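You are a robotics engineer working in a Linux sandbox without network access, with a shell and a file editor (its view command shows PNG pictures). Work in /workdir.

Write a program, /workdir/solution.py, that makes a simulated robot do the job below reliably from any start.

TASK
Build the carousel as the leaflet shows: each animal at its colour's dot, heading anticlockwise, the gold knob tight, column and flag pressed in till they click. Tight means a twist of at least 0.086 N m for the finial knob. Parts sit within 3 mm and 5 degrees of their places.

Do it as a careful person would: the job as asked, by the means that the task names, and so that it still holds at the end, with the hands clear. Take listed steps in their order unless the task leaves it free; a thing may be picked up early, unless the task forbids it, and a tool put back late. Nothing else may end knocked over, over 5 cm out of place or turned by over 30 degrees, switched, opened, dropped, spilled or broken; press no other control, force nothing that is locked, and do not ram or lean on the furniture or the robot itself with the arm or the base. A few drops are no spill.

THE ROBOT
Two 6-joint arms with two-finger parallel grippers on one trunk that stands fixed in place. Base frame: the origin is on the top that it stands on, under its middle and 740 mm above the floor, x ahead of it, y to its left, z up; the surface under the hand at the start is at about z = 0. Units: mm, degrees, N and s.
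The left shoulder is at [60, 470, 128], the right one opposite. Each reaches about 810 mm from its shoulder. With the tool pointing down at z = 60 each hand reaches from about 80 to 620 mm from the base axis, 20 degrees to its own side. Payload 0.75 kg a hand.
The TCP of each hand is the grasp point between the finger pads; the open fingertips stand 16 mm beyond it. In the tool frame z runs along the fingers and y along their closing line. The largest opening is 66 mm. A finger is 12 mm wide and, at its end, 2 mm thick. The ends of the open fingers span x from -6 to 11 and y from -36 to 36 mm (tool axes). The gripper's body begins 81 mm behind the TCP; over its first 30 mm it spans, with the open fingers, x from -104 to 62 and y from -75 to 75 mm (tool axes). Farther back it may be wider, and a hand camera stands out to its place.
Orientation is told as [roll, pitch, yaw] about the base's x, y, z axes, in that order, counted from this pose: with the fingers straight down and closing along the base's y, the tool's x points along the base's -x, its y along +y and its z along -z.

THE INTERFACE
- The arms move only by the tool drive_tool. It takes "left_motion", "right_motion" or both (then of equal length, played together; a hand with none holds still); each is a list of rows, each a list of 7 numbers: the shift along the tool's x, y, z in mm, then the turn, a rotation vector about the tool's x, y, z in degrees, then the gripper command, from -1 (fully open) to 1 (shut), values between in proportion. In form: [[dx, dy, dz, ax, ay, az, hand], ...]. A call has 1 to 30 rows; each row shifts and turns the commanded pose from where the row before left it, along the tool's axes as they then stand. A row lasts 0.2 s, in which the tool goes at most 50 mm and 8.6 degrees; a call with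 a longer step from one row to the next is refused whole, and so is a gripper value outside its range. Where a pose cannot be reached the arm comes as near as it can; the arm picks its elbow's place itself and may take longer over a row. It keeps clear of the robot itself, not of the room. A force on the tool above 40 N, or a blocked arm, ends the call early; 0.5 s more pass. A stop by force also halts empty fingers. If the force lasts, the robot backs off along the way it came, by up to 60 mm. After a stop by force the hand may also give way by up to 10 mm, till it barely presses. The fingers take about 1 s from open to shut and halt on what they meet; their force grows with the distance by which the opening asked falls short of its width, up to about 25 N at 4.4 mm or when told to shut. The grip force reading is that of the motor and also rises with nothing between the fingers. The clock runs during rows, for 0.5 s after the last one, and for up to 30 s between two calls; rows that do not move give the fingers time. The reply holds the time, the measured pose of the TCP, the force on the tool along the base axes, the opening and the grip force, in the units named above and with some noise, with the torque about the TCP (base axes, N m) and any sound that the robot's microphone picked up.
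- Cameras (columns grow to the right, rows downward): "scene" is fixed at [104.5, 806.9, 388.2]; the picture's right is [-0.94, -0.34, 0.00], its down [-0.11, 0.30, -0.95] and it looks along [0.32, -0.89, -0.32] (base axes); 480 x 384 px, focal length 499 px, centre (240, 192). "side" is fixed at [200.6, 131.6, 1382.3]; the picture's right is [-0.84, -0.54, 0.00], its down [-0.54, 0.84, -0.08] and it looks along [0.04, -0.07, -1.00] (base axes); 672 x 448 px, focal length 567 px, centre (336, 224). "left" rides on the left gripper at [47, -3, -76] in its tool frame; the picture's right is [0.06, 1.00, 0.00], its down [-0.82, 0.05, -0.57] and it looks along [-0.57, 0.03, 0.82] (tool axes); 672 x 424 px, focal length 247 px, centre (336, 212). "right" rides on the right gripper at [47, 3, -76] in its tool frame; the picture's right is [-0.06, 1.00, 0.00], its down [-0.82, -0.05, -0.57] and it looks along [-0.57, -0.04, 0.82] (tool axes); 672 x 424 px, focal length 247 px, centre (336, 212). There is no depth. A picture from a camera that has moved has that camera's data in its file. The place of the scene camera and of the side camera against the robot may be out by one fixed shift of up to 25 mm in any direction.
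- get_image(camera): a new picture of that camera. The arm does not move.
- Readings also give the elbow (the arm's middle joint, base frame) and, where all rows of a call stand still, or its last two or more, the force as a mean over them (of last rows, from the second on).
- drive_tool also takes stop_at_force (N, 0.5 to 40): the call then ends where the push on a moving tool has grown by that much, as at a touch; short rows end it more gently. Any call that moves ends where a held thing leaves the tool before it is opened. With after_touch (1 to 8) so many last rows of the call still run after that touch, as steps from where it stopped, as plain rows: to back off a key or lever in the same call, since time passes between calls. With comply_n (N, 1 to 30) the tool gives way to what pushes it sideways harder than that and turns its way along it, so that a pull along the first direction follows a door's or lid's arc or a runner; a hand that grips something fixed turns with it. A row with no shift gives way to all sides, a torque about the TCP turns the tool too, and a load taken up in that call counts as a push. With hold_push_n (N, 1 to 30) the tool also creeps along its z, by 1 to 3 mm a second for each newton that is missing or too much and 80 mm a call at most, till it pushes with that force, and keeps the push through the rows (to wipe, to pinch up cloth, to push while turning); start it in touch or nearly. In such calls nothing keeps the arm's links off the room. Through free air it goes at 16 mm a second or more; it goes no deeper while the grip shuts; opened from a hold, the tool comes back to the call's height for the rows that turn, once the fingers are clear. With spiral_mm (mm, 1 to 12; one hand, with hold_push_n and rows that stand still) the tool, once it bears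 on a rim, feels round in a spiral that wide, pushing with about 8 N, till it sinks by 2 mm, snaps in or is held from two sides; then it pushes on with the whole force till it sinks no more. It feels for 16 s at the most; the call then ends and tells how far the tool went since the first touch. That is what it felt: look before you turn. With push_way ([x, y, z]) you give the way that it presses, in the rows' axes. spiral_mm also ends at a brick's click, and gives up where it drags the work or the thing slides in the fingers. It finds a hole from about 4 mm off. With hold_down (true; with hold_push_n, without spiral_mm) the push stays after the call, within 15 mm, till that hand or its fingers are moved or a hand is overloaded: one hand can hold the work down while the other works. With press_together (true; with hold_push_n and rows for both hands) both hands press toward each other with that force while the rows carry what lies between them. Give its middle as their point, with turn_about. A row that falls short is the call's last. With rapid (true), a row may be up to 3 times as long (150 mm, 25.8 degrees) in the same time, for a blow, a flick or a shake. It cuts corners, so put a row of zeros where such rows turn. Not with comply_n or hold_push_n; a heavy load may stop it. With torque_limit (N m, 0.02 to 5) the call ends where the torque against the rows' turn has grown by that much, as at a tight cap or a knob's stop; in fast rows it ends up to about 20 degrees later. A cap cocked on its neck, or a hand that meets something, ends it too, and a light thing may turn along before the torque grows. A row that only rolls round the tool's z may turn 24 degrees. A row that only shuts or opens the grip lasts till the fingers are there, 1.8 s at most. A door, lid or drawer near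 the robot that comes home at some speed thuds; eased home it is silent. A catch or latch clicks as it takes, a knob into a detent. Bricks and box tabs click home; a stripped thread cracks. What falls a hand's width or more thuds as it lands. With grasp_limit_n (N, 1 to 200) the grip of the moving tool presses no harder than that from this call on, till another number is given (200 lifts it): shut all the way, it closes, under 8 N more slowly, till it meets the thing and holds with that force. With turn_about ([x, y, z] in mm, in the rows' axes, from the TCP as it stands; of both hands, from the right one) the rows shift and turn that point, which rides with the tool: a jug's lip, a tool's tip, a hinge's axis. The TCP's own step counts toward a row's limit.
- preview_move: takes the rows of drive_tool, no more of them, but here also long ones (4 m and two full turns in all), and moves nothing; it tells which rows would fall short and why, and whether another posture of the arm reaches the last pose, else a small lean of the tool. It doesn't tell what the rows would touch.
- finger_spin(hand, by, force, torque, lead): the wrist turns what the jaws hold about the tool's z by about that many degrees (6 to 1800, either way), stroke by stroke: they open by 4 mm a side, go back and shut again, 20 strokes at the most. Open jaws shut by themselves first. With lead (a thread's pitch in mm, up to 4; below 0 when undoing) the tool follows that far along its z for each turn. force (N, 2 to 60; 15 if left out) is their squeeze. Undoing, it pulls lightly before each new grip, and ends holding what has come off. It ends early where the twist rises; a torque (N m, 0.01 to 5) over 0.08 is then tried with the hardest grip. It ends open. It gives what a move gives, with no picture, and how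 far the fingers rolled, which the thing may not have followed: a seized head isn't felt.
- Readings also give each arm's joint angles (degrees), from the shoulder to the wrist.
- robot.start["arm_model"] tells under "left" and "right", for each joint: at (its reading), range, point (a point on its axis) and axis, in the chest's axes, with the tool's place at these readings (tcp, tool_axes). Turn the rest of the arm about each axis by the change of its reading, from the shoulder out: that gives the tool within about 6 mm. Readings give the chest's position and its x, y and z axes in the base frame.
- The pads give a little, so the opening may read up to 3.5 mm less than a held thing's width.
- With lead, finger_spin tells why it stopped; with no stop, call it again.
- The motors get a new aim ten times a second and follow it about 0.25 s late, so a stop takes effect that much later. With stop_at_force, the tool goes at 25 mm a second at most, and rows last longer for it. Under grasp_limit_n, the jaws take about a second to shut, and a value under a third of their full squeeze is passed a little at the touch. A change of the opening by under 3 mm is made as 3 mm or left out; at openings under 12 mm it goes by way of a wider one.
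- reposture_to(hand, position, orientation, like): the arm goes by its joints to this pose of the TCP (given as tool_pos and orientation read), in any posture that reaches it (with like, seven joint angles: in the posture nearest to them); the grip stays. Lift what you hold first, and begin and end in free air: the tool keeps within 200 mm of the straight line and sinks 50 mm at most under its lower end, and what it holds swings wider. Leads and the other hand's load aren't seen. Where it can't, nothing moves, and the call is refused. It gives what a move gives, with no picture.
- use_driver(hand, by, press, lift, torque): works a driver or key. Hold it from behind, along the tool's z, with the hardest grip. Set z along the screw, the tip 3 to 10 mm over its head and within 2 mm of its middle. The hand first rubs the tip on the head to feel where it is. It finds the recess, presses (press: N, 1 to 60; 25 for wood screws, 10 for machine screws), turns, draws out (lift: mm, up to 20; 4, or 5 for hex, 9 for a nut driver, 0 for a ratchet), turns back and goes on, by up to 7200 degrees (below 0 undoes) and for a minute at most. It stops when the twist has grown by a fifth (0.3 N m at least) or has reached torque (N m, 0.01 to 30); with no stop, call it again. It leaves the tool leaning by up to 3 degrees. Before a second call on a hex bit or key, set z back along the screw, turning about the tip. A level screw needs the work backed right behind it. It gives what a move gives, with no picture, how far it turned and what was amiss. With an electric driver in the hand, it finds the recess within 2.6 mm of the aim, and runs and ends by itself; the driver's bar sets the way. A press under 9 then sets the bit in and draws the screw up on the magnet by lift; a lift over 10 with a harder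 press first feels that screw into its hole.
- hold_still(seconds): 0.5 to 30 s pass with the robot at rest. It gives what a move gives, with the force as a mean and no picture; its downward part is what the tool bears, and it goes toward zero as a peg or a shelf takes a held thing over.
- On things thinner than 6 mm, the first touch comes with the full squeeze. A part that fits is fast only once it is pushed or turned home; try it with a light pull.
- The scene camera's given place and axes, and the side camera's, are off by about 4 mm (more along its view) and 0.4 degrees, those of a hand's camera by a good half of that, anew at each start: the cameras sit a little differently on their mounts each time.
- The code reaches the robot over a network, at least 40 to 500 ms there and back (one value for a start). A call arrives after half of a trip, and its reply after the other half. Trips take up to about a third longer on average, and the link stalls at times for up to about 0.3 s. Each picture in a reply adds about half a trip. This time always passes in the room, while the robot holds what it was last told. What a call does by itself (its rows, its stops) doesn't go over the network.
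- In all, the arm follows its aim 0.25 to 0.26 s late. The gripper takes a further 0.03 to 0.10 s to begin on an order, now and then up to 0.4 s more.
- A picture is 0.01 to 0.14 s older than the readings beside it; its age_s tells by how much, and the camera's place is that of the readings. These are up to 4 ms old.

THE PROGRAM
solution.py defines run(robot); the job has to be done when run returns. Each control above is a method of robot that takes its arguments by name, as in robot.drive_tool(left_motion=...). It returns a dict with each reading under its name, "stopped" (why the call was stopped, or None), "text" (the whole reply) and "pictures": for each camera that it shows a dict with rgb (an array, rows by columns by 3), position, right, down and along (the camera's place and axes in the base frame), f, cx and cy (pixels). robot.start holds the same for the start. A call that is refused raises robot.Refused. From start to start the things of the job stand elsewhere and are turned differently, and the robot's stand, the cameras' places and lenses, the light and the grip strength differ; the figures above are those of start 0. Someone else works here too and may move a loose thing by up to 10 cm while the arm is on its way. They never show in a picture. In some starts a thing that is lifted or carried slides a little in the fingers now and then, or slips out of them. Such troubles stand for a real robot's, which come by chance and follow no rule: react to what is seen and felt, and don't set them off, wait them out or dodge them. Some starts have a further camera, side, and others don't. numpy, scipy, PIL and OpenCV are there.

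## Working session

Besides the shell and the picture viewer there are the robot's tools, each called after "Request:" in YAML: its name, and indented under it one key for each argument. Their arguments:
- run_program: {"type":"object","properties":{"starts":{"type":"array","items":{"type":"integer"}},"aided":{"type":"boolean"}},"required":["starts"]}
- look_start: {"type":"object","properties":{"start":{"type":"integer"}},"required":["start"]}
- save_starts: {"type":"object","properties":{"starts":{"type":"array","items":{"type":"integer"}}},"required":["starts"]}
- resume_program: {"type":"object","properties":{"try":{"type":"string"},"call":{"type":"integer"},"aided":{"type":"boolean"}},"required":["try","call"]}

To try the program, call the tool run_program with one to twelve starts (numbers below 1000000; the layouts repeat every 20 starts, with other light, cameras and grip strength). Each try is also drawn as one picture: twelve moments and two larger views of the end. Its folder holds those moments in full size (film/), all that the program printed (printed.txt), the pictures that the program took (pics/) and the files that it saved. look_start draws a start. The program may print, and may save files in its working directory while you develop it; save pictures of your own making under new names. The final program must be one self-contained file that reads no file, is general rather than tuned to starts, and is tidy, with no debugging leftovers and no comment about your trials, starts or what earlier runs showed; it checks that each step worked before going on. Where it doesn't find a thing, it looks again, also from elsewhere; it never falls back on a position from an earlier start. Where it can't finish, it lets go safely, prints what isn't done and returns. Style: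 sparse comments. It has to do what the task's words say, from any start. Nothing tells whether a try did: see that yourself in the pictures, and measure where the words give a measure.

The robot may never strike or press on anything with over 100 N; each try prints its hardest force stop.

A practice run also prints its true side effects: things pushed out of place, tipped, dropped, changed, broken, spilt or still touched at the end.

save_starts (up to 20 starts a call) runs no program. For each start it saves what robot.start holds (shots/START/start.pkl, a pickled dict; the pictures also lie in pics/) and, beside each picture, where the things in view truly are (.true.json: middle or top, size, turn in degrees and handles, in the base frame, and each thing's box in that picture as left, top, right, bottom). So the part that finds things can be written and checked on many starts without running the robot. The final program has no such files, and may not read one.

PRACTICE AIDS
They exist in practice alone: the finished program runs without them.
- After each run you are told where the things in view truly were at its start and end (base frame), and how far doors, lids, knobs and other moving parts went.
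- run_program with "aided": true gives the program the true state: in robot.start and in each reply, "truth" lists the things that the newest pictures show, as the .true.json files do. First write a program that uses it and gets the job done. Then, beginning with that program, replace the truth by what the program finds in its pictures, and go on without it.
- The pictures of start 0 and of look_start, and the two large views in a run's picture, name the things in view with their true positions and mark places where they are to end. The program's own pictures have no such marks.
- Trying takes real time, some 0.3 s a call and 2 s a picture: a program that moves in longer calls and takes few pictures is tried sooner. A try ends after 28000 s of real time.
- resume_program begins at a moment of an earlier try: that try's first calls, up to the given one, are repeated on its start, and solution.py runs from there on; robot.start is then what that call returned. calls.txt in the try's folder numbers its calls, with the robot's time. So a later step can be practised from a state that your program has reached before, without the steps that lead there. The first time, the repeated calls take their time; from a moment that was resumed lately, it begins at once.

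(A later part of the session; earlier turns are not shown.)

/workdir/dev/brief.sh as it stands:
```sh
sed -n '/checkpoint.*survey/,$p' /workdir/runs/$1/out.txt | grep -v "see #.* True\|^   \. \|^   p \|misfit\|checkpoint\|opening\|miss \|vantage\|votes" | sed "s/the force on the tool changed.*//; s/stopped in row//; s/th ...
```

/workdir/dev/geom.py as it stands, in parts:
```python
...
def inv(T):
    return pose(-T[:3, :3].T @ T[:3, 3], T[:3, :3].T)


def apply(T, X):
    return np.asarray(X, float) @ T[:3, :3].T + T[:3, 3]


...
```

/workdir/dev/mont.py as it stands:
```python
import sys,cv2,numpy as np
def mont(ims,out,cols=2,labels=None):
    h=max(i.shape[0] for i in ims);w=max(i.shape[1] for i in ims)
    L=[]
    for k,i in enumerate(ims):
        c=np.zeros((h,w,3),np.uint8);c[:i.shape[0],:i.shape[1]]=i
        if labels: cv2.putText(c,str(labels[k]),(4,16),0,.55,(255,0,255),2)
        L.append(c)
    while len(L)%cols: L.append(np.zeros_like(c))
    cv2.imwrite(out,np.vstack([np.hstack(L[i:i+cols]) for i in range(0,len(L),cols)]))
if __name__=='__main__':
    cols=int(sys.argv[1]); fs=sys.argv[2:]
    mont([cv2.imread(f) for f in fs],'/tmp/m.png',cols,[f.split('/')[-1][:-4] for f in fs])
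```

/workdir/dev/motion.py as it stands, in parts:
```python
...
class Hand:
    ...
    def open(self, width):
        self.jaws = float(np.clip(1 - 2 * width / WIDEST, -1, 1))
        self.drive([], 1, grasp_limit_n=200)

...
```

```bash
cd /workdir/dev; sed -n '/plan flag/,$p' ../runs/015_start0/out.txt | cut -c1-200 | grep -v "see #" | head -70; echo ======; sed -n '/plan flag/,$p' ../runs/016_start5/out.txt | cut -c1-200 | grep -v "see #"| head -60
```

```text
plan flag right fetch True [289.63  28.01 181.1 ] lean 20 t=550
   miss [-0.6  -0.37 -0.45]
   opening 14.6
plan flag right held True [289.59  27.87 181.11] lean 18 t=578
   vantage 11 (15, 30, 205, 14, array([19., 40.]))
   misfit [0.04 1.58 6.56] [-0.47  0.82  0.  ]
   misfit [ 1.2  -0.33  8.87] [-0.78 -0.24  0.  ]
== checkpoint 271 hover flag t=597 real 730
   .   1.3 r -0.2 t  1.2 F 1.3
   .   1.1 r -0.1 t  0.5 F 1.8
   .   1.3 r -0.1 t  0.4 F 2.0
   .  -1.7 r  0.4 t  0.1 F 3.0
   .  -1.6 r  0.7 t  0.0 F 2.8
   .  -1.4 r  0.4 t -0.0 F 2.2
   .  -0.9 r -0.3 t  0.1 F 2.1
   .  -1.4 r -0.7 t  0.1 F 2.7
   BLOCKED
   misfit [-1.    2.37 15.95] [-0.39 -0.25  0.  ]
   misfit [-0.85 -0.35 15.13] [ 0.32 -0.18 -0.  ]
== checkpoint 285 hover flag t=614 real 751
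   .   7.5 r  0.7 t -0.6 F 2.3
   .   7.5 r  0.5 t  0.1 F 2.6
   .   4.4 r  0.8 t  0.2 F 4.0
   .   4.2 r  0.5 t  0.4 F 2.5
   .   3.8 r -0.2 t  0.5 F 2.7
   .   2.7 r  0.0 t  0.8 F 2.5
   .   2.3 r  0.1 t  0.8 F 2.8
   .   0.1 r  0.1 t  0.7 F 3.0
   .  -0.1 r  0.2 t  0.6 F 3.0
   .  -2.0 r  0.6 t  0.3 F 2.5
   .  -2.4 r  0.3 t  0.3 F 2.7
   .  -2.7 r -0.1 t  0.2 F 2.8
   .  -4.4 r -0.3 t  0.1 F 2.3
   .  -4.4 r  0.0 t  0.0 F 2.3
   .  -5.6 r -0.1 t -0.4 F 3.3
   .  -5.5 r -0.3 t -0.4 F 2.8
   .  -6.9 r -0.3 t -0.4 F 5.7
== checkpoint 300 in flag t=632 real 774
   p   0.7 [ 0.28 -0.43] [-1.08  0.55 -0.11] [4.2 7.5 5.7]
   p   0.7 [0.49 0.92] [-0.9   0.25 -0.06] [-0.1 -0.3 -1.2]
   p   0.9 [1.17 2.09] [-0.41  0.1   0.  ] [-0.4 -1.5 -1.7]
   p   1.2 [1.33 2.41] [-0.19  0.31  0.  ] [ 0.5 -0.1  0. ]
   p   0.6 [1.33 2.31] [-0.19  0.31 -0.  ] [-2.2 -5.   1.4]
   p   0.3 [1.53 2.35] [0.07 0.17 0.01] [-1.4 -3.   6.3]
   p   0.0 [1.15 1.97] [ 0.12  0.04 -0.01] [-3.6 -6.6  8.5]
   #307 ['heard: snap']
   P  -0.5 [-4.1 -8.7  9.6]
   misfit [-0.02  0.04 -0.07] [-0.15 -0.2   0.  ]
== checkpoint 313 done flag t=646 real 798
======
plan flag right fetch True [234.19  87.58 181.22] lean 20 t=484
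   miss [0.22 0.44 0.37]
   opening 14.6
plan flag right held True [234.2   87.61 181.22] lean 20 t=504
   vantage 70 [-41.  51. 233.  12. 129.] 0.56
   misfit [-1.08 -1.11 18.47] [ 0.64 -0.41 -0.  ]
   misfit [-0.93 -0.2  13.78] [ 0.42 -0.12 -0.  ]
== checkpoint 317 hover flag t=526 real 730
   .   6.2 r  0.5 t -0.8 F -4.5
   .   6.2 r -0.5 t -0.6 F 2.0
   .   4.3 r -0.5 t -0.0 F 3.4
   .  -0.3 r -0.8 t  0.5 F 2.4
   .  -5.0 r -1.2 t  0.4 F 4.6
   .  -5.0 r -1.3 t  0.4 F 4.6
   .  -7.0 r -1.7 t  0.3 F 7.5
== checkpoint 322 in flag t=531 real 734
   p   0.6 [-0.78 -1.59] [ 0.31 -0.03  0.02] [2.5 9.6 7.5]
   p   0.3 [-0.69 -1.51] [0.13 0.06 0.01] [2.6 8.7 9.6]
   p   0.4 [-0.5  -0.73] [-0.04  0.15 -0.11] [1.7 6.4 6.1]
   p   0.4 [-0.41 -0.76] [-0.22  0.24 -0.12] [ 4.5 15.5 13.5]
   p   0.4 [-0.42 -0.65] [-0.22  0.24 -0.12] [ 4.6 15.3 14.5]
   p   0.4 [-0.32 -0.65] [-0.22  0.24 -0.12] [ 3.   9.6 11.1]
   p   0.2 [-0.31 -0.57] [-0.34  0.2  -0.16] [ 3.5 16.4 18.5]
   p   0.2 [-0.21 -0.25] [-0.25  0.16 -0.16] [ 0.8  1.8 11.7]
   p   0.2 [-0.12 -0.23] [-0.12  0.2  -0.12] [ 1.3  5.2 15.4]
   p  -0.0 [-0.14 -0.25] [-0.3   0.29 -0.13] [ 4.4 18.  26.3]
   p   0.1 [-0.03  0.57] [-0.12  0.19 -0.12] [ 0.4  3.4 16.1]
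   p  -0.0 [-0.03  0.59] [-0.03  0.15 -0.12] [ 3.1 14.4 26.2]
   p  -0.0 [-0.03  0.59] [-0.03  0.15 -0.12] [ 3.5 13.3 31.3]
   #335 ['stopped in row 1 (right hand): the force on the tool passed its limit at 40 N (the readings are from after the stop); the commanded pose is now the measured one']
   P   0.4 [-0.9  1.2  3.3]
TROUBLE the flag does not click
plan flag right held True [234.31  88.08 181.23] lean 18 t=544
   vantage 70 [-34.  36. 175.  20. 127.] 0.62
   misfit [ 1.09 -1.32 22.5 ] [-1.45  0.19  0.  ]
   misfit [-0.14  0.84  5.51] [-1.2   0.56  0.  ]
   misfit [-0.14 -2.32 23.56] [-3.33  0.32  0.  ]
   misfit [ 0.02 -1.1  11.17] [ 1.42 -0.34 -0.  ]
   misfit [-0.36 -0.7  25.68] [ 1.11 -0.08 -0.  ]
   misfit [-0.4  -0.49 14.1 ] [ 0.5  -0.01 -0.  ]
== checkpoint 361 hover flag t=577 real 801
   .   6.5 r  0.6 t -0.2 F 3.0
   .   5.3 r -0.2 t -0.0 F -2.1
   .   3.6 r -0.6 t -0.1 F 2.0
   .  -0.3 r -1.0 t -0.2 F 3.0
   .  -2.9 r -0.6 t -0.3 F 4.4
   .  -4.4 r -0.1 t -0.2 F 2.1
   .  -4.4 r -0.2 t -0.2 F 2.1
   .  -6.1 r -0.3 t  0.1 F 11.2
== checkpoint 367 in flag t=582 real 808
   p   1.5 [-0.15 -0.23] [ 0.1  -0.04  0.09] [ 2.3  7.1 11.2]
   p   1.5 [-0.14 -0.14] [-0.   -0.02  0.08] [-0.7  0.8  7.5]
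   p   1.4 [-0.04 -0.13] [-0.   -0.02  0.08] [ 1.9  6.5 12.2]
   p   1.4 [0.16 0.29] [ 0.1  -0.04  0.08] [-0.6 -5.   4.6]
   p   1.5 [0.27 0.4 ] [ 0.19 -0.07 -0.01] [ 1.7  2.7 11.6]
   p   1.4 [0.37 0.41] [ 0.19 -0.07 -0.01] [ 0.5  3.8 14. ]
   p   1.4 [0.37 0.42] [ 0.19 -0.07 -0.01] [ 3.1  7.5 20.3]
   p   1.4 [0.38 0.42] [ 0.19 -0.07 -0.01] [-0.8 -3.4 14.1]
   p   1.3 [0.37 0.43] [0.21 0.02 0.02] [ 1.7  5.2 21.9]
   p   1.3 [0.37 0.43] [0.21 0.02 0.02] [ 3.1  8.5 28.1]
```

```bash
cd /workdir/dev; grep -n "heard" ../runs/01[456]*/out.txt | cut -c1-220; ls ../runs/016_start3; cat ../runs/016_start3/printed.txt | head -30; cat off.py rend.py ov.py
```

```text
../runs/015_start0/out.txt:130:   #100 ['heard: snap']
../runs/015_start0/out.txt:339:   #307 ['heard: snap']
../runs/015_start1/out.txt:121:   #89 ['heard: snap']
../runs/015_start3/out.txt:150:   #111 ['heard: snap']
../runs/016_start10/out.txt:122:   #93 ['heard: snap']
../runs/016_start11/out.txt:136:   #97 ['heard: snap']
../runs/016_start17/out.txt:313:   #238 ['heard: snap']
../runs/016_start17/out.txt:418:   #343 ['heard: thud']
../runs/016_start2/out.txt:213:   #163 ['heard: snap']
../runs/016_start3/out.txt:417:   #329 ['heard: snap']
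../runs/016_start5/out.txt:133:   #89 ['heard: snap']
calls.pkl
calls.txt
cp108.pkl
cp134.pkl
cp159.pkl
cp200.pkl
cp225.pkl
cp248.pkl
cp272.pkl
cp298.pkl
cp317.pkl
cp335.pkl
cp34.pkl
cp355.pkl
cp387.pkl
cp400.pkl
cp449.pkl
cp454.pkl
cp523.pkl
cp550.pkl
cp559.pkl
cp586.pkl
cp596.pkl
cp623.pkl
cp635.pkl
cp65.pkl
cp666.pkl
cp675.pkl
cp699.pkl
cp707.pkl
cp733.pkl
cp745.pkl
cp771.pkl
cp784.pkl
cp815.pkl
cp828.pkl
cp89.pkl
film
film.png
log.pkl
out.txt
pics
printed.txt
solution.py
"offline helpers"
import pickle,time,sys
from motion import *
from mont import mont
np.set_printoptions(suppress=True,linewidth=170,precision=2)
def read_pose(r,h): return pose(r[h+'_tool_pos'],Rotation.from_euler('xyz',r[h+'_orientation'],degrees=True).as_matrix()@DOWN_POSE)
class Off:
    def __init__(s,start):
        s.b=Belief(); s.tool={};s.cam={};s.M={}
        for h in('left','right'):
            s.tool[h]=Tool(s.b,Chain(start['arm_model'][h],np.array([0,0,128.]))); s.tool[h].set(read_pose(start,h))
            s.M[h]=inv(s.tool[h].read)@picture_pose(start['pictures'][h])
            s.cam[h]=Node(s.b,spread(2.5,.3),s.M[h].copy(),s.tool[h])
        s.shot=Node(s.b,spread(.2,.05)); s.rng=np.random.default_rng(0)
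    def view(s,l):
        h=list(l['rep']['pictures'])[0]; p=l['rep']['pictures'][h]
        s.tool[h].set(picture_pose(p)@inv(s.M[h])); s.shot.put(s.cam[h].T,spread(.2,.05),s.cam[h])
        v=View(p,s.shot); v.h=h; v.others=[([block(*b.T.ravel(),HAND) for b in hand_boxes(l['last'][h+'_opening'])[:11]],s.tool[h].T)]
        return v
    def see(s,v,t,others=[],upd=True):
        f=Fit(v,t.pieces,t.T,s.b.doubt(t,s.shot),v.others+others,s.rng)
        if f.quality>.5 and upd: s.b.update(t,s.shot,f.seen,f.info)
        return f
def draw(v,fs,k=2,gamma=1):
    im=cv2.resize((255*(v.rgb/255)**gamma).astype(np.uint8)[...,::-1],None,fx=k,fy=k,interpolation=cv2.INTER_CUBIC)
    for uv,ok in fs:
        for p,o in zip(uv,ok):
            cv2.circle(im,tuple(np.rint(((p+.5)*k-.5)*16).astype(int)),10,(0,255,0) if o else (255,0,255),-1,cv2.LINE_AA,4)
    return im
def calibrated():
    L=pickle.load(open('../runs/004_start0/log.pkl','rb')); S=pickle.load(open('../shots/0/start.pkl','rb'))
    o=Off(S); pl=Thing(o.b,'plinth',PLINTH); pl.put(pose([298,32,0],rz(169)),spread([.5,.5,.1],[.05,.05,.5]))
    o.log=[]
    for l in L:
        if l['tag']=='img cal':
            v=o.view(l); g=pl.T; t0=time.time(); C=o.shot.T; f=o.see(v,pl); d=between(g,f.T)
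            o.log.append((v.h[0],f.count,round(f.quality,2),d[:3].round(2),np.degrees(d[3:]).round(2),round(f.surprise,1),round(time.time()-t0,2)))
    return o,pl
if __name__=='__main__':
    o,pl=calibrated()
    for l in o.log[:12]+o.log[22:34]: print(*l)
    for h in o.tool: print(h,np.degrees(o.tool[h].x[:11]),o.tool[h].x[11:],between(o.M[h],o.cam[h].local)*[1,1,1,57,57,57],np.sqrt(np.diag(o.b.P)[o.cam[h].cols][:3]))
    print(pl.T[:3,3],yaw_of(pl.T)); pickle.dump((o,pl),open('/tmp/o0.pkl','wb'))
def rectify(v,T,u0,u1,z0,z1,k=6,gamma=1,grid=10):
    "picture laid on the x-z plane of T"
    u,z=np.meshgrid(u0+(np.arange((u1-u0)*k)+.5)/k,z1-(np.arange((z1-z0)*k)+.5)/k)
    uv=v.project(apply(T,np.stack([u,0*u,z],-1))).astype('f')
    im=cv2.remap(v.rgb,uv,None,cv2.INTER_CUBIC); im=(255*(np.clip(im,0,255)/255)**gamma).astype(np.uint8)[...,::-1].copy()
    if grid:
        for a in range(-200,200,grid):
            if u0<a<u1: im[::4,(a-u0)*k]=(255,0,255); cv2.putText(im,str(a),((a-u0)*k-8,10),0,.35,(255,0,0),1)
            if z0<a<z1: im[(z1-a)*k,::4]=(255,0,255); cv2.putText(im,str(a),(0,(z1-a)*k+4),0,.35,(255,0,0),1)
    return im
def facing(v,p):
    d=v.node.T[:3,3]-p
    return pose(p,rz(np.degrees(np.arctan2(d[1],d[0]))+90))

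def logview(l,run=None):
    class N: pass
    n=N(); n.T=l.get('cam'); p=dict(list(l['rep']['pictures'].values())[0])
    if p['rgb'] is None:
        import glob
        import json
        h=list(l['rep']['pictures'])[0]
        fs=[f for f in sorted(glob.glob('%s/pics/*_%s.json'%(run,h))) for j in [json.load(open(f))] if np.allclose(j['position'],p['position'],atol=.06) and abs(j['age_s']-p['age_s'])<.0006]
        p['rgb']=cv2.imread(fs[0][:-4]+'png')[...,::-1]
    if p['rgb'].ndim<3: p['rgb']=cv2.imdecode(p['rgb'],1)
    return View(p,n)
"rend.py RUN name n1,n2 [half] : picture beside the believed model"
from off import *
import glob
run=sorted(glob.glob('../runs/%s*'%sys.argv[1]),key=len)[0]; L={l['n']:l for l in pickle.load(open(run+'/log.pkl','rb'))}
K=dict(ANIMALS,plinth=PLINTH,column=COLUMN,canopy=CANOPY,knob=KNOB,flag=FLAG); half=int(sys.argv[4]) if len(sys.argv)>4 else 80
A=[];B=[];lab=[]
for n in map(int,sys.argv[3].split(',')):
    l=L[n]; v=logview(l,run); T=l['things'][sys.argv[2]]; kd=K.get(sys.argv[2],POLE)
    c=np.clip(v.project(apply(T,kd.middle)),half,[672-half,424-half]); g=np.stack(np.meshgrid(*[np.linspace(a-half,a+half,260) for a in c]),-1)
    bodies=[(K.get(k,POLE).pieces,T) for k,T in l['things'].items()]+[(Hand.boxes(round(o)),T) for T,o in l['tools'].values()]
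    p=cast(bodies,v.node.T[:3,3],v.rays(g.reshape(-1,2)))[1].reshape(260,260); sh=np.exp(SHADES)-12; sh[HAND]=(90,90,140)
    A.append((255*(sample(v.rgb,g)/255)**.6).astype(np.uint8)[::-1,::-1,::-1].copy()); B.append(sh[p].astype(np.uint8)[::-1,::-1,::-1].copy()); lab.append(str(n))
mont(A+B,'/tmp/m.png',len(A),lab*2)
"ov.py RUN n1,n2,.. [zoomhalf] [k] : overlay of logged fits, upright, cropped round the last fit"
from off import *
import glob
run=sorted(glob.glob('../runs/%s*'%sys.argv[1]),key=len)[0]
L={l['n']:l for l in pickle.load(open(run+'/log.pkl','rb'))}
half=int(sys.argv[3]) if len(sys.argv)>3 else 0
k=float(sys.argv[4]) if len(sys.argv)>4 else (1 if not half else 224/half)
ims=[];lab=[]
for n in map(int,sys.argv[2].split(',')):
    l=L[n]; v=logview(l,run)
    im=draw(v,[(f[1],f[2]) for f in l['fits']],k,.7)
    if half:
        c=l['fits'][-1][1] if l['fits'] else np.array([[336,212]])
        c=np.clip((c.min(0)+c.max(0))/2,half,[672-half,424-half]); a=((c-half)*k).astype(int); w=int(2*half*k)
        im=im[a[1]:a[1]+w,a[0]:a[0]+w]
    ims.append(im[::-1,::-1].copy()); lab.append('%d %s'%(n,l['tag']))
mont(ims,'/tmp/m.png',min(len(ims),max(1,1400//ims[0].shape[1])),lab)
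```

```bash
cd /workdir/dev; for r in 3 5; do echo == $r; grep -n "TRUE\|stroke\|nudge\|regrip" ../runs/016_start$r/out.txt | cut -c1-150 | awk 'NR<=22 || NR%6==0'; done; sed -n 550,560p ../runs/016_start3/calls.txt | cut -c1-250; ls ../runs/016_start3/film
```

```text
== 3
77:   TRUE column [346.0, 41.0, 142.0] yaw -65.0 tilt 1
245:   TRUE column [347.0, 38.0, 146.0] yaw -69.0 tilt 1
532:   stroke True rolled 133 twist -0.01 0.02 [-1.1  0.5  3.3]
533:   TRUE knob [346.0, 40.0, 182.0] yaw 113.0 tilt 0
534:   TRUE plinth [346.0, 40.0, 20.0] yaw 75.0 tilt 0
537:   regrip [-0.32 -0.5  -1.34] knob over 5.0 tilt 2.0
539:   stroke True rolled 270 twist 0.02 0.03 [ 1.6 -3.7 -0.1]
540:   TRUE knob [343.0, 41.0, 181.0] yaw -169.0 tilt 0
541:   TRUE plinth [343.0, 40.0, 20.0] yaw 73.0 tilt 0
545:   regrip [-1.58 -4.46 -1.84] knob over 3.6 tilt 1.7
547:   stroke True rolled 271 twist 0.04 0.06 [ 2.1 -4.2  3.9]
548:   TRUE knob [340.0, 37.0, 179.0] yaw -81.0 tilt 0
549:   TRUE plinth [340.0, 36.0, 20.0] yaw 72.0 tilt 0
552:   regrip [-0.7  -0.15 -2.2 ] knob over 1.8 tilt 1.8
554:   stroke True rolled 270 twist 0.04 0.02 [-2.2  1.8 -4. ]
555:   TRUE knob [336.0, 38.0, 178.0] yaw 8.0 tilt 0
556:   TRUE plinth [336.0, 38.0, 20.0] yaw 69.0 tilt 0
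559:   regrip [ 6.84 -0.9  -1.58] knob over 0.8 tilt 2.0
562:   stroke False rolled 255 twist 0.02 -0.10 [ 0.1 -1.2  0.9]
563:   TRUE knob [343.0, 37.0, 177.0] yaw -110.0 tilt 0
564:   TRUE plinth [343.0, 37.0, 20.0] yaw 77.0 tilt 0
565:   nudge 254.9 twist 0.06 [ 1.8 -1.1  0.7]
567:   TRUE plinth [343.0, 37.0, 20.0] yaw 77.0 tilt 0
573:   TRUE plinth [343.0, 37.0, 20.0] yaw 77.0 tilt 0
579:   TRUE plinth [343.0, 37.0, 20.0] yaw 77.0 tilt 0
585:   TRUE plinth [342.0, 37.0, 20.0] yaw 76.0 tilt 0
591:   TRUE plinth [342.0, 37.0, 20.0] yaw 76.0 tilt 0
597:   TRUE plinth [342.0, 37.0, 20.0] yaw 76.0 tilt 0
603:   TRUE plinth [342.0, 37.0, 20.0] yaw 76.0 tilt 0
== 5
89:   TRUE column [253.0, 79.0, 148.0] yaw -59.0 tilt 1
256:   stroke True rolled 139 twist 0.05 0.00 [-0.2 -3.5 -1.8]
257:   TRUE knob [243.0, 83.0, 184.0] yaw 1.0 tilt 1
258:   TRUE plinth [242.0, 80.0, 22.0] yaw -22.0 tilt 1
262:   regrip [-6.32 -0.22  1.84] knob over 5.1 tilt 6.2
264:   stroke True rolled 270 twist 0.05 0.03 [-1.2  3.7  1.2]
265:   TRUE knob [242.0, 82.0, 181.0] yaw 92.0 tilt 0
266:   TRUE plinth [242.0, 82.0, 20.0] yaw -23.0 tilt 0
270:   regrip [ 0.03 -0.5  -5.45] knob over 4.0 tilt 6.4
272:   stroke True rolled 270 twist 0.03 0.01 [-2.1  2.9 -0.1]
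273:   TRUE knob [242.0, 83.0, 179.0] yaw -180.0 tilt 0
274:   TRUE plinth [242.0, 84.0, 20.0] yaw -25.0 tilt 0
278:   regrip [ 0.35 -0.21 -5.69] knob over 2.3 tilt 6.4
280:   stroke True rolled 270 twist 0.10 0.08 [-2.1  1.7 -1. ]
281:   TRUE knob [238.0, 85.0, 178.0] yaw -90.0 tilt 0
282:   TRUE plinth [238.0, 85.0, 20.0] yaw -27.0 tilt 0
286:   regrip [ 0.22 -0.68 -3.82] knob over 1.0 tilt 6.2
289:   stroke False rolled 151 twist 0.04 -0.14 [0.4 1.2 0.2]
290:   TRUE knob [236.0, 87.0, 177.0] yaw 122.0 tilt 0
291:   TRUE plinth [236.0, 87.0, 20.0] yaw -28.0 tilt 0
292:   nudge 151.2 twist 0.00 [-1.2  1.9  0.5]
293:   TRUE knob [236.0, 87.0, 177.0] yaw 122.0 tilt 0
295:   nudge 151.3 twist 0.13 [ 0.3 -1.3  0.7]
301:   nudge 153.5 twist 0.20 [ 0.4 -1.   2.1]
307:   nudge 155.1 twist 0.22 [ 0.3 -1.6  1. ]
313:   nudge 157.1 twist 0.21 [-0.7 -0.5  0.8]
319:   nudge 159.2 twist 0.24 [-0.3 -0.4  0.6]
325:   nudge 161.3 twist 0.19 [ 1.  -0.2  0.8]
331:   nudge 163.5 twist 0.22 [-1.4 -1.   1.6]
550 835.9 s get_image
551 836.9 s drive_tool
552 837.8 s drive_tool
553 838.7 s drive_tool
554 839.5 s drive_tool
555 840.4 s drive_tool
556 841.2 s drive_tool
557 842.1 s drive_tool
558 843.0 s drive_tool
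559 843.8 s drive_tool
560 844.7 s drive_tool
00_0s.png
01_56s.png
02_97s.png
03_143s.png
04_198s.png
05_280s.png
06_390s.png
07_539s.png
08_740s.png
09_867s.png
10_1016s.png
11_1184s.png
```

```bash
cd /workdir/dev; python3 - <<'E'
import pickle,numpy as np
np.set_printoptions(suppress=True,precision=1,linewidth=200)
for run,a,b in(('016_start3',538,700),('016_start5',305,420),('015_start0',262,315)):
    L=pickle.load(open('../runs/%s/log.pkl'%run,'rb'))
    print(run)
    for l in L:
        if a<=l['n']<=b and 'flag' in l.get('things',{}):
            t={x['name']:x for x in l['rep'].get('truth',[])}
            f=[x for k,x in t.items() if 'flag' in k]; k=[x for k,x in t.items() if 'knob' in k]
            print(l['n'],list(l['rep']['pictures'])[0][0],'bel flag',l['things']['flag'][:3,3],'knob',l['things']['knob'][:3,3],'true',[(x['centre'],x['yaw'],x['tilt']) for x in f+k])
E
```

```text
016_start3
540 r bel flag [ 237.7 -338.7   36.3] knob [342.9  37.3 165.7] true [([235.0, -346.0, 63.0], -86.0, 0), ([341.0, 37.0, 177.0], -112.0, 0)]
543 r bel flag [343.3  33.7 204.8] knob [342.9  37.3 165.7] true [([349.0, 41.0, 229.0], 40.0, 2), ([341.0, 37.0, 177.0], -112.0, 0)]
546 l bel flag [344.5  38.2 188.3] knob [342.8  37.3 165.6] true [([350.0, 44.0, 212.0], 41.0, 1), ([341.0, 37.0, 177.0], -112.0, 0)]
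547 r bel flag [344.1  37.9 188.2] knob [342.7  37.1 165.7] true [([350.0, 44.0, 212.0], 41.0, 1), ([341.0, 37.0, 177.0], -112.0, 0)]
549 l bel flag [343.2  37.8 190.1] knob [342.7  37.2 165.6] true [([348.0, 43.0, 214.0], 41.0, 1), ([341.0, 37.0, 177.0], -112.0, 0)]
550 r bel flag [343.   37.2 190.1] knob [342.7  37.1 165.6] true [([348.0, 43.0, 214.0], 41.0, 1), ([341.0, 37.0, 177.0], -112.0, 0)]
579 r bel flag [344.6  37.1 208.2] knob [342.7  37.1 165.6] true [([349.0, 42.0, 233.0], 42.0, 1), ([341.0, 35.0, 177.0], -112.0, 0)]
582 l bel flag [343.6  35.6 203.3] knob [341.8  36.4 165.5] true [([349.0, 41.0, 228.0], 42.0, 2), ([341.0, 35.0, 177.0], -112.0, 0)]
583 r bel flag [343.6  35.  203.7] knob [341.9  35.5 165.5] true [([349.0, 41.0, 228.0], 42.0, 2), ([341.0, 35.0, 177.0], -112.0, 0)]
585 l bel flag [342.7  35.5 192.5] knob [342.   35.6 165.4] true [([348.0, 41.0, 216.0], 42.0, 1), ([341.0, 35.0, 177.0], -112.0, 0)]
586 r bel flag [342.7  34.8 192.5] knob [341.9  35.5 165.5] true [([348.0, 41.0, 216.0], 42.0, 1), ([341.0, 35.0, 177.0], -112.0, 0)]
616 r bel flag [341.5  34.1 206.7] knob [341.9  35.5 165.5] true [([347.0, 41.0, 231.0], 44.0, 1), ([341.0, 32.0, 177.0], -112.0, 0)]
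619 l bel flag [341.8  35.2 199.4] knob [342.2  33.6 165.4] true [([347.0, 41.0, 224.0], 44.0, 1), ([341.0, 32.0, 177.0], -112.0, 0)]
620 r bel flag [342.2  35.1 199.4] knob [342.1  32.9 165.4] true [([347.0, 41.0, 224.0], 44.0, 1), ([341.0, 32.0, 177.0], -112.0, 0)]
622 l bel flag [342.2  33.1 194.9] knob [342.   33.  165.4] true [([347.0, 38.0, 219.0], 44.0, 3), ([341.0, 32.0, 177.0], -112.0, 0)]
623 r bel flag [342.4  32.8 194.7] knob [342.1  33.  165.4] true [([347.0, 38.0, 219.0], 44.0, 3), ([341.0, 32.0, 177.0], -112.0, 0)]
658 r bel flag [342.5  32.2 209.8] knob [342.1  33.  165.4] true [([347.0, 38.0, 234.0], 43.0, 2), ([341.0, 32.0, 177.0], -113.0, 0)]
662 l bel flag [342.   33.9 199.1] knob [342.6  32.4 165.4] true [([347.0, 39.0, 223.0], 44.0, 2), ([341.0, 32.0, 177.0], -113.0, 0)]
663 r bel flag [342.4  33.6 198.8] knob [342.4  32.2 165.4] true [([347.0, 39.0, 223.0], 44.0, 2), ([341.0, 32.0, 177.0], -113.0, 0)]
665 l bel flag [342.6  31.6 194.6] knob [342.4  32.3 165.4] true [([348.0, 37.0, 219.0], 44.0, 1), ([341.0, 32.0, 177.0], -113.0, 0)]
666 r bel flag [342.6  31.3 194.5] knob [342.4  32.2 165.4] true [([348.0, 37.0, 219.0], 44.0, 1), ([341.0, 32.0, 177.0], -113.0, 0)]
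691 r bel flag [342.9  33.3 205.1] knob [342.4  32.2 165.4] true [([347.0, 38.0, 230.0], 44.0, 0), ([341.0, 32.0, 177.0], -113.0, 0)]
695 l bel flag [341.8  31.8 200.7] knob [342.1  32.5 165.4] true [([347.0, 37.0, 225.0], 44.0, 4), ([341.0, 32.0, 177.0], -113.0, 0)]
696 r bel flag [341.9  31.9 200.6] knob [342.2  32.3 165.4] true [([347.0, 37.0, 225.0], 44.0, 4), ([341.0, 32.0, 177.0], -113.0, 0)]
698 l bel flag [342.2  32.6 197.9] knob [342.3  32.3 165.4] true [([348.0, 38.0, 222.0], 44.0, 4), ([341.0, 32.0, 177.0], -113.0, 0)]
699 r bel flag [342.4  32.1 197.8] knob [342.3  32.3 165.4] true [([348.0, 38.0, 222.0], 44.0, 4), ([341.0, 32.0, 177.0], -113.0, 0)]
016_start5
306 r bel flag [ 218.2 -283.6   35.1] knob [234.2  87.6 164.5] true [([220.0, -293.0, 62.0], -89.0, 0), ([236.0, 87.0, 177.0], 120.0, 0)]
309 r bel flag [234.4  86.4 202.1] knob [234.2  87.6 164.5] true [([241.0, 91.0, 228.0], 47.0, 1), ([236.0, 87.0, 177.0], 120.0, 0)]
313 l bel flag [233.4  87.  199.9] knob [234.4  88.  164.3] true [([241.0, 92.0, 225.0], 47.0, 2), ([236.0, 87.0, 177.0], 120.0, 0)]
314 r bel flag [233.2  86.9 199.7] knob [234.3  88.  164.9] true [([241.0, 92.0, 225.0], 47.0, 2), ([236.0, 87.0, 177.0], 120.0, 0)]
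316 l bel flag [233.6  88.1 195.4] knob [234.3  88.1 164.9] true [([241.0, 93.0, 220.0], 47.0, 2), ([236.0, 87.0, 177.0], 120.0, 0)]
317 r bel flag [233.4  87.9 195. ] knob [234.3  88.1 165. ] true [([241.0, 93.0, 220.0], 47.0, 2), ([236.0, 87.0, 177.0], 120.0, 0)]
341 r bel flag [234.3  89.9 198.6] knob [234.3  88.1 165. ] true [([241.0, 96.0, 224.0], 62.0, 1), ([236.0, 86.0, 177.0], 120.0, 0)]
345 l bel flag [236.   87.6 203.9] knob [234.7  88.1 164.9] true [([242.0, 93.0, 228.0], 62.0, 3), ([236.0, 86.0, 177.0], 120.0, 0)]
346 r bel flag [235.7  86.3 203.7] knob [234.5  87.7 165. ] true [([242.0, 93.0, 228.0], 62.0, 3), ([236.0, 86.0, 177.0], 120.0, 0)]
348 l bel flag [234.3  88.8 186.7] knob [234.4  87.8 165. ] true [([240.0, 96.0, 211.0], 62.0, 2), ([236.0, 86.0, 177.0], 120.0, 0)]
349 r bel flag [234.4  88.3 186.8] knob [234.5  87.5 165. ] true [([240.0, 96.0, 211.0], 62.0, 2), ([236.0, 86.0, 177.0], 120.0, 0)]
351 l bel flag [234.4  84.1 204.7] knob [234.4  87.5 165. ] true [([240.0, 93.0, 229.0], 62.0, 1), ([236.0, 86.0, 177.0], 120.0, 0)]
352 r bel flag [234.4  85.1 204.8] knob [234.4  87.5 165. ] true [([240.0, 93.0, 229.0], 62.0, 1), ([236.0, 86.0, 177.0], 120.0, 0)]
354 l bel flag [234.7  86.4 192.5] knob [234.4  87.5 165.1] true [([240.0, 92.0, 217.0], 62.0, 3), ([236.0, 86.0, 177.0], 120.0, 0)]
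355 r bel flag [234.6  86.3 192.4] knob [234.4  87.4 165. ] true [([240.0, 92.0, 217.0], 62.0, 3), ([236.0, 86.0, 177.0], 120.0, 0)]
357 l bel flag [234.4  87.  206.9] knob [234.4  87.5 165. ] true [([240.0, 93.0, 231.0], 62.0, 2), ([236.0, 86.0, 177.0], 120.0, 0)]
358 r bel flag [234.1  86.7 206.9] knob [234.4  87.4 165. ] true [([240.0, 93.0, 232.0], 62.0, 2), ([236.0, 86.0, 177.0], 120.0, 0)]
360 l bel flag [234.6  87.3 195.6] knob [234.4  87.5 165. ] true [([240.0, 93.0, 220.0], 62.0, 1), ([236.0, 86.0, 177.0], 120.0, 0)]
361 r bel flag [234.   86.9 195.3] knob [234.3  87.5 165. ] true [([240.0, 93.0, 220.0], 62.0, 1), ([236.0, 86.0, 177.0], 120.0, 0)]
385 r bel flag [234.   87.5 208.7] knob [234.3  87.5 165. ] true [([240.0, 94.0, 233.0], 62.0, 1), ([236.0, 86.0, 177.0], 120.0, 0)]
388 l bel flag [234.2  86.8 195.4] knob [234.1  87.5 165. ] true [([240.0, 93.0, 219.0], 62.0, 0), ([236.0, 86.0, 177.0], 120.0, 0)]
389 r bel flag [233.7  86.2 195. ] knob [234.1  87.3 165. ] true [([240.0, 93.0, 219.0], 62.0, 1), ([236.0, 86.0, 177.0], 120.0, 0)]
391 l bel flag [233.7  85.9 195.2] knob [234.1  87.4 165. ] true [([240.0, 92.0, 219.0], 62.0, 0), ([236.0, 86.0, 177.0], 120.0, 0)]
392 r bel flag [233.6  85.4 195.4] knob [234.2  87.4 165. ] true [([240.0, 92.0, 219.0], 62.0, 0), ([236.0, 86.0, 177.0], 120.0, 0)]
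015_start0
264 r bel flag [293.6  29.1 202.9] knob [289.4  27.9 165.4] true [([296.0, 38.0, 228.0], 63.0, 2), ([288.0, 29.0, 177.0], -179.0, 0)]
267 l bel flag [290.   28.7 187.7] knob [289.4  28.  165.3] true [([293.0, 38.0, 212.0], 63.0, 3), ([288.0, 29.0, 177.0], -179.0, 0)]
268 r bel flag [289.6  29.3 187.7] knob [289.3  27.9 165.4] true [([293.0, 38.0, 212.0], 63.0, 3), ([288.0, 29.0, 177.0], -179.0, 0)]
270 l bel flag [291.   26.9 189.8] knob [289.3  27.9 165.3] true [([294.0, 37.0, 214.0], 63.0, 2), ([288.0, 29.0, 177.0], -179.0, 0)]
271 r bel flag [290.7  27.4 190. ] knob [289.2  27.9 165.3] true [([294.0, 37.0, 215.0], 63.0, 2), ([288.0, 29.0, 177.0], -179.0, 0)]
281 l bel flag [287.4  28.  199.5] knob [288.9  28.1 165.3] true [([291.0, 38.0, 223.0], 63.0, 2), ([288.0, 29.0, 177.0], -179.0, 0)]
282 r bel flag [288.5  30.1 197.1] knob [289.2  28.  165.3] true [([291.0, 38.0, 223.0], 63.0, 2), ([288.0, 29.0, 177.0], -179.0, 0)]
284 l bel flag [288.8  27.2 196. ] knob [289.2  28.  165.3] true [([292.0, 36.0, 221.0], 63.0, 2), ([288.0, 29.0, 177.0], -179.0, 0)]
285 r bel flag [288.6  27.4 196.2] knob [289.1  28.  165.3] true [([292.0, 36.0, 221.0], 63.0, 2), ([288.0, 29.0, 177.0], -179.0, 0)]
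312 l bel flag [287.9  24.9 181. ] knob [287.5  25.1 165.3] true [([290.0, 34.0, 206.0], 63.0, 0), ([286.0, 26.0, 177.0], -179.0, 0)]
313 r bel flag [287.6  24.8 181.1] knob [287.4  24.9 165.3] true [([290.0, 34.0, 206.0], 63.0, 0), ([286.0, 26.0, 177.0], -179.0, 0)]
```

```bash
cd /workdir/dev; export OMP_NUM_THREADS=1 OPENBLAS_NUM_THREADS=1; python3 - <<'E'
from off import *
for run,ns in(('016_start3',(540,550,586,623,666)),('016_start5',(306,317,361,392)),('015_start0',(264,271,285))):
    L={l['n']:l for l in pickle.load(open('../runs/%s/log.pkl'%run,'rb'))}
    print(run)
    for n in ns:
        l=L[n]; D=inv(l['things']['flag'])@l['tools']['right'][0]
        print(n,'tcp',D[:3,3],'tips',apply(D,[[-6,0,16],[6,0,16],[11,0,16]]).ravel(),'toolx',D[:3,0],'tooly',D[:3,1])
E
python3 rend.py 016_start3 flag 549,585,622,550,586 40
```

```text
016_start3
540 tcp [-5.26 -0.07 28.45] tips [  5.66   0.04  15.31  -5.68   0.08  11.37 -10.4    0.09   9.73] toolx [-0.94  0.   -0.33] tooly [-0.    1.    0.01]
550 tcp [-4.37  0.04 26.52] tips [ 7.13 -0.24 13.88 -4.02  0.    9.43 -8.66  0.11  7.58] toolx [-0.93  0.02 -0.37] tooly [ 0.02  1.   -0.  ]
586 tcp [-3.92  0.11 25.11] tips [ 7.46 -0.28 12.38 -3.71  0.08  8.03 -8.37  0.23  6.21] toolx [-0.93  0.03 -0.36] tooly [ 0.03  1.   -0.  ]
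623 tcp [-4.59  0.21 24.86] tips [ 7.55 -0.41 12.85 -3.33  0.02  7.82 -7.87  0.2   5.72] toolx [-0.91  0.04 -0.42] tooly [ 0.04  1.   -0.01]
666 tcp [-4.21  0.07 24.69] tips [ 7.68 -0.3  12.42 -3.31  0.08  7.62 -7.89  0.24  5.62] toolx [-0.92  0.03 -0.4 ] tooly [0.03 1.   0.  ]
016_start5
306 tcp [-4.54 -0.9  27.31] tips [ 6.31  1.7  14.36 -4.65 -0.92 10.22 -9.21 -2.01  8.49] toolx [-0.91 -0.22 -0.34] tooly [-0.23  0.97  0.  ]
317 tcp [-3.15 -0.63 26.8 ] tips [ 7.19  1.76 13.41 -3.93 -0.88  9.73 -8.56 -1.97  8.2 ] toolx [-0.93 -0.22 -0.31] tooly [-0.23  0.97 -0.  ]
361 tcp [-2.47 -0.53 25.41] tips [ 8.02  1.89 12.15 -3.07 -0.65  8.34 -7.69 -1.71  6.75] toolx [-0.92 -0.21 -0.32] tooly [-0.22  0.97  0.  ]
392 tcp [-2.41 -0.49 25.25] tips [ 8.    1.88 11.91 -3.12 -0.66  8.18 -7.76 -1.71  6.63] toolx [-0.93 -0.21 -0.31] tooly [-0.22  0.98 -0.  ]
015_start0
264 tcp [-5.88 -0.16 29.41] tips [  4.87  -0.17  16.13  -6.51  -0.17  12.33 -11.26  -0.17  10.75] toolx [-0.95  0.   -0.32] tooly [ 0.  1. -0.]
271 tcp [-4.63 -0.21 28.36] tips [  6.05  -0.24  15.02  -5.36  -0.27  11.29 -10.11  -0.28   9.74] toolx [-0.95 -0.   -0.31] tooly [-0.  1. -0.]
285 tcp [-4.43 -0.34 28.3 ] tips [  6.16  -0.12  14.89  -5.27  -0.36  11.23 -10.03  -0.46   9.71] toolx [-0.95 -0.02 -0.31] tooly [-0.02  1.   -0.  ]
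```

View /tmp/m.png

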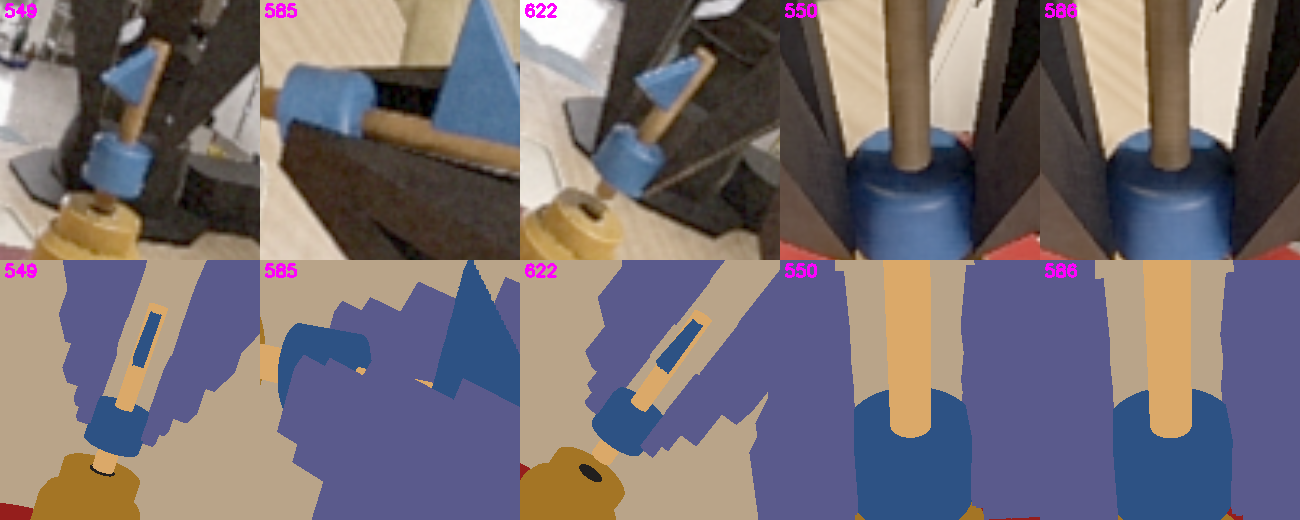

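```bash
cd /workdir/dev; sh brief.sh 016_start17 190 | head -90
```

```text
plan column right fetch True [350.49 -12.38  22.12] lean 15 t=85
plan column right held True [350.39 -12.39  22.1 ] lean 15 t=99
   peg 0 -20.0 [0.4 0.6 1.1 1.  0.9 0.7 0.6 1.  2.  1.2 0.7 0.6 0.2 0.7 0.2 0.1 0.4 1.  1.  1.3 1.1 1.  0.7 0.4 0.5 0.6 0.6 0.7 0.6 0.4]
   peg -18 -20.0 [1.5 1.8 3.1 3.1 2.7 2.4 1.7 2.7 4.5 3.9 2.4 2.9 2.4 2.5 1.4 0.4 0.7 1.2 1.1 1.6 1.4 1.8 1.6 1.4 1.2 1.2 1.1 1.6 1.8 1.5]
   peg 18 -20.0 [3.1 3.3 3.7 3.5 3.  2.6 2.4 2.9 5.4 5.4 3.8 5.6 3.9 3.2 2.1 0.8 1.1 1.5 1.5 1.9 1.9 2.1 1.9 1.7 1.8 1.7 1.6 2.5 2.9 2.7]
   squared yaw 13.06926498536454
   TRUE column [352.0, -12.0, 139.0] yaw -74.0 tilt 0
plan column right held True [350.63 -11.99  22.1 ] lean 15 t=126
   BLOCKED
   BLOCKED
   BLOCKED
   BLOCKED
   BLOCKED
TROUBLE the column does not go in
plan column right held True [350.57 -11.9   22.11] lean 13 t=239
   peg 0 -12.0 [4.4 4.4 4.7 3.9 3.4 3.3 3.1 3.4 6.5 7.4 6.4 8.1 5.4 3.9 2.8 1.7 2.  2.7 2.7 2.9 2.9 3.  2.6 2.1 2.1 2.  2.2 3.6 3.8 3.8]
   peg -18 -18.0 [5.1 5.5 5.6 4.9 4.4 4.5 4.8 5.5 9.1 9.9 7.5 8.5 6.3 4.9 3.7 3.1 3.4 4.2 4.2 4.4 4.2 4.3 3.4 2.9 2.4 2.6 2.8 4.  4.4 4.4]
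   peg 18 -18.0 [ 5.4  5.9  6.2  5.8  5.5  5.5  6.3  7.9 11.7 12.7 11.  11.4  8.4  6.9  5.8  5.   5.   5.4  5.6  6.   5.9  5.5  5.1  4.5  3.8  3.9  4.1  4.9  4.7  4.7]
   squared yaw 5.557381114001387
   TRUE column [350.0, -13.0, 149.0] yaw -84.0 tilt 2
plan column right held True [350.01 -11.99  22.1 ] lean 15 t=270
   BLOCKED
   #238 ['heard: snap']
   P  -0.1 [-1.  -0.2 13.1]
plan canopy right fetch True [349.96 -11.88 125.68] lean 10 t=355
plan canopy right held True [349.99 -11.87 125.67] lean 9 t=376
   P   0.1 [2.5 3.4 6.7]
     see #302 r column False 34 0.38 [0. 0. 0.] [0. 0. 0.] chi -1
     see #306 l column False 32 0.25 [0. 0. 0.] [0. 0. 0.] chi -1
plan knob right fetch True [348.72 -14.55 165.21] lean 6 t=436
plan knob right held True [348.9  -14.54 165.2 ] lean 6 t=454
     see #324 l knob False 39 0.21 [0. 0. 0.] [0. 0. 0.] chi -1
   stroke True rolled 136 twist 0.01 -0.02 [-0.7  0.4 -1.3]
   TRUE knob [347.0, -23.0, 188.0] yaw 39.0 tilt 11
   TRUE plinth [351.0, -14.0, 20.0] yaw 29.0 tilt 0
   #343 ['heard: thud']
     see #346 l knob False 29 0.1 [0. 0. 0.] [0. 0. 0.] chi -1
     see #347 r knob False 125 0.1 [0. 0. 0.] [0. 0. 0.] chi -1
   regrip [1.77 4.49 1.24] knob over 11.0 tilt 6.2
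TROUBLE the knob slipped out
     spot #356 knob False [349.42 -14.21 188.6 ] yaw -130 tilt 1 [(11, 0.0), (52, 0.21), (4, 0.0), (4, 0.0), (50, 0.22), (49, 0.18), (5, 0.0), (9, 0.0), (11, 0.0), (11, 0.0), (11, 0.0), (10,
     spot #358 knob False [349.42 -14.21 188.6 ] yaw -130 tilt 1 [(39, 0.26), (55, 0.15), (56, 0.34), (60, 0.15), (58, 0.16), (55, 0.15), (2, 0.0), (2, 0.0), (2, 0.0), (2, 0.0), (2, 0.0), (2
     spot #360 knob False [349.42 -14.21 188.6 ] yaw -130 tilt 1 [(10, 0.0), (14, 0.36), (1, 0.0), (1, 0.0), (3, 0.0), (7, 0.0), (10, 0.0), (2, 0.0), (0, 0.0), (0, 0.0), (3, 0.0), (3, 0.0), 
     spot #362 knob False [349.42 -14.21 188.6 ] yaw -130 tilt 1 [(21, 0.57), (8, 0.0), (11, 0.0), (1, 0.0), (74, 0.12), (51, 0.2), (24, 0.54), (6, 0.0), (7, 0.0), (6, 0.0), (4, 0.0), (8, 0.
     spot #364 knob False [349.42 -14.21 188.6 ] yaw -130 tilt 1 [(11, 0.0), (11, 0.0), (39, 0.13), (38, 0.32), (30, 0.2), (6, 0.0), (7, 0.0), (10, 0.0), (11, 0.0), (11, 0.0), (11, 0.0), (11
     spot #366 knob False [349.42 -14.21 188.6 ] yaw -130 tilt 1 [(39, 0.21), (55, 0.16), (51, 0.18), (47, 0.13), (8, 0.0), (8, 0.0), (7, 0.0), (11, 0.0), (1, 0.0), (0, 0.0), (1, 0.0), (10, 
     spot #368 knob False [349.42 -14.21 188.6 ] yaw -130 tilt 1 [(51, 0.24), (9, 0.0), (6, 0.0), (55, 0.07), (50, 0.22), (9, 0.0), (5, 0.0), (10, 0.0), (10, 0.0), (3, 0.0), (3, 0.0), (2, 0.
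     spot #370 knob False [349.42 -14.21 188.6 ] yaw -130 tilt 1 [(40, 0.25), (58, 0.29), (58, 0.21), (56, 0.2), (55, 0.2), (54, 0.13), (4, 0.0), (7, 0.0), (7, 0.0), (7, 0.0), (7, 0.0), (8, 
     spot #372 knob False [349.42 -14.21 188.6 ] yaw -130 tilt 1 [(8, 0.0), (6, 0.0), (3, 0.0), (9, 0.0), (10, 0.0), (5, 0.0), (1, 0.0), (8, 0.0), (0, 0.0), (0, 0.0), (0, 0.0), (1, 0.0), (38
     spot #374 knob True [270.82  -0.4   15.18] yaw -17 tilt 98 [(7, 0.0), (24, 0.38), (66, 0.17), (10, 0.0), (0, 0.0), (6, 0.0), (2, 0.0), (24, 0.58), (20, 1.0), (5, 0.0), (2, 0.0), (2, 0.0
TROUBLE the knob is not in sight
TROUBLE neither hand can bring the knob to its place
TROUBLE neither hand can bring the knob to its place
TROUBLE neither hand can bring the knob to its place
TROUBLE neither hand can bring the knob to its place
TROUBLE neither hand can bring the knob to its place
TROUBLE neither hand can bring the knob to its place
```

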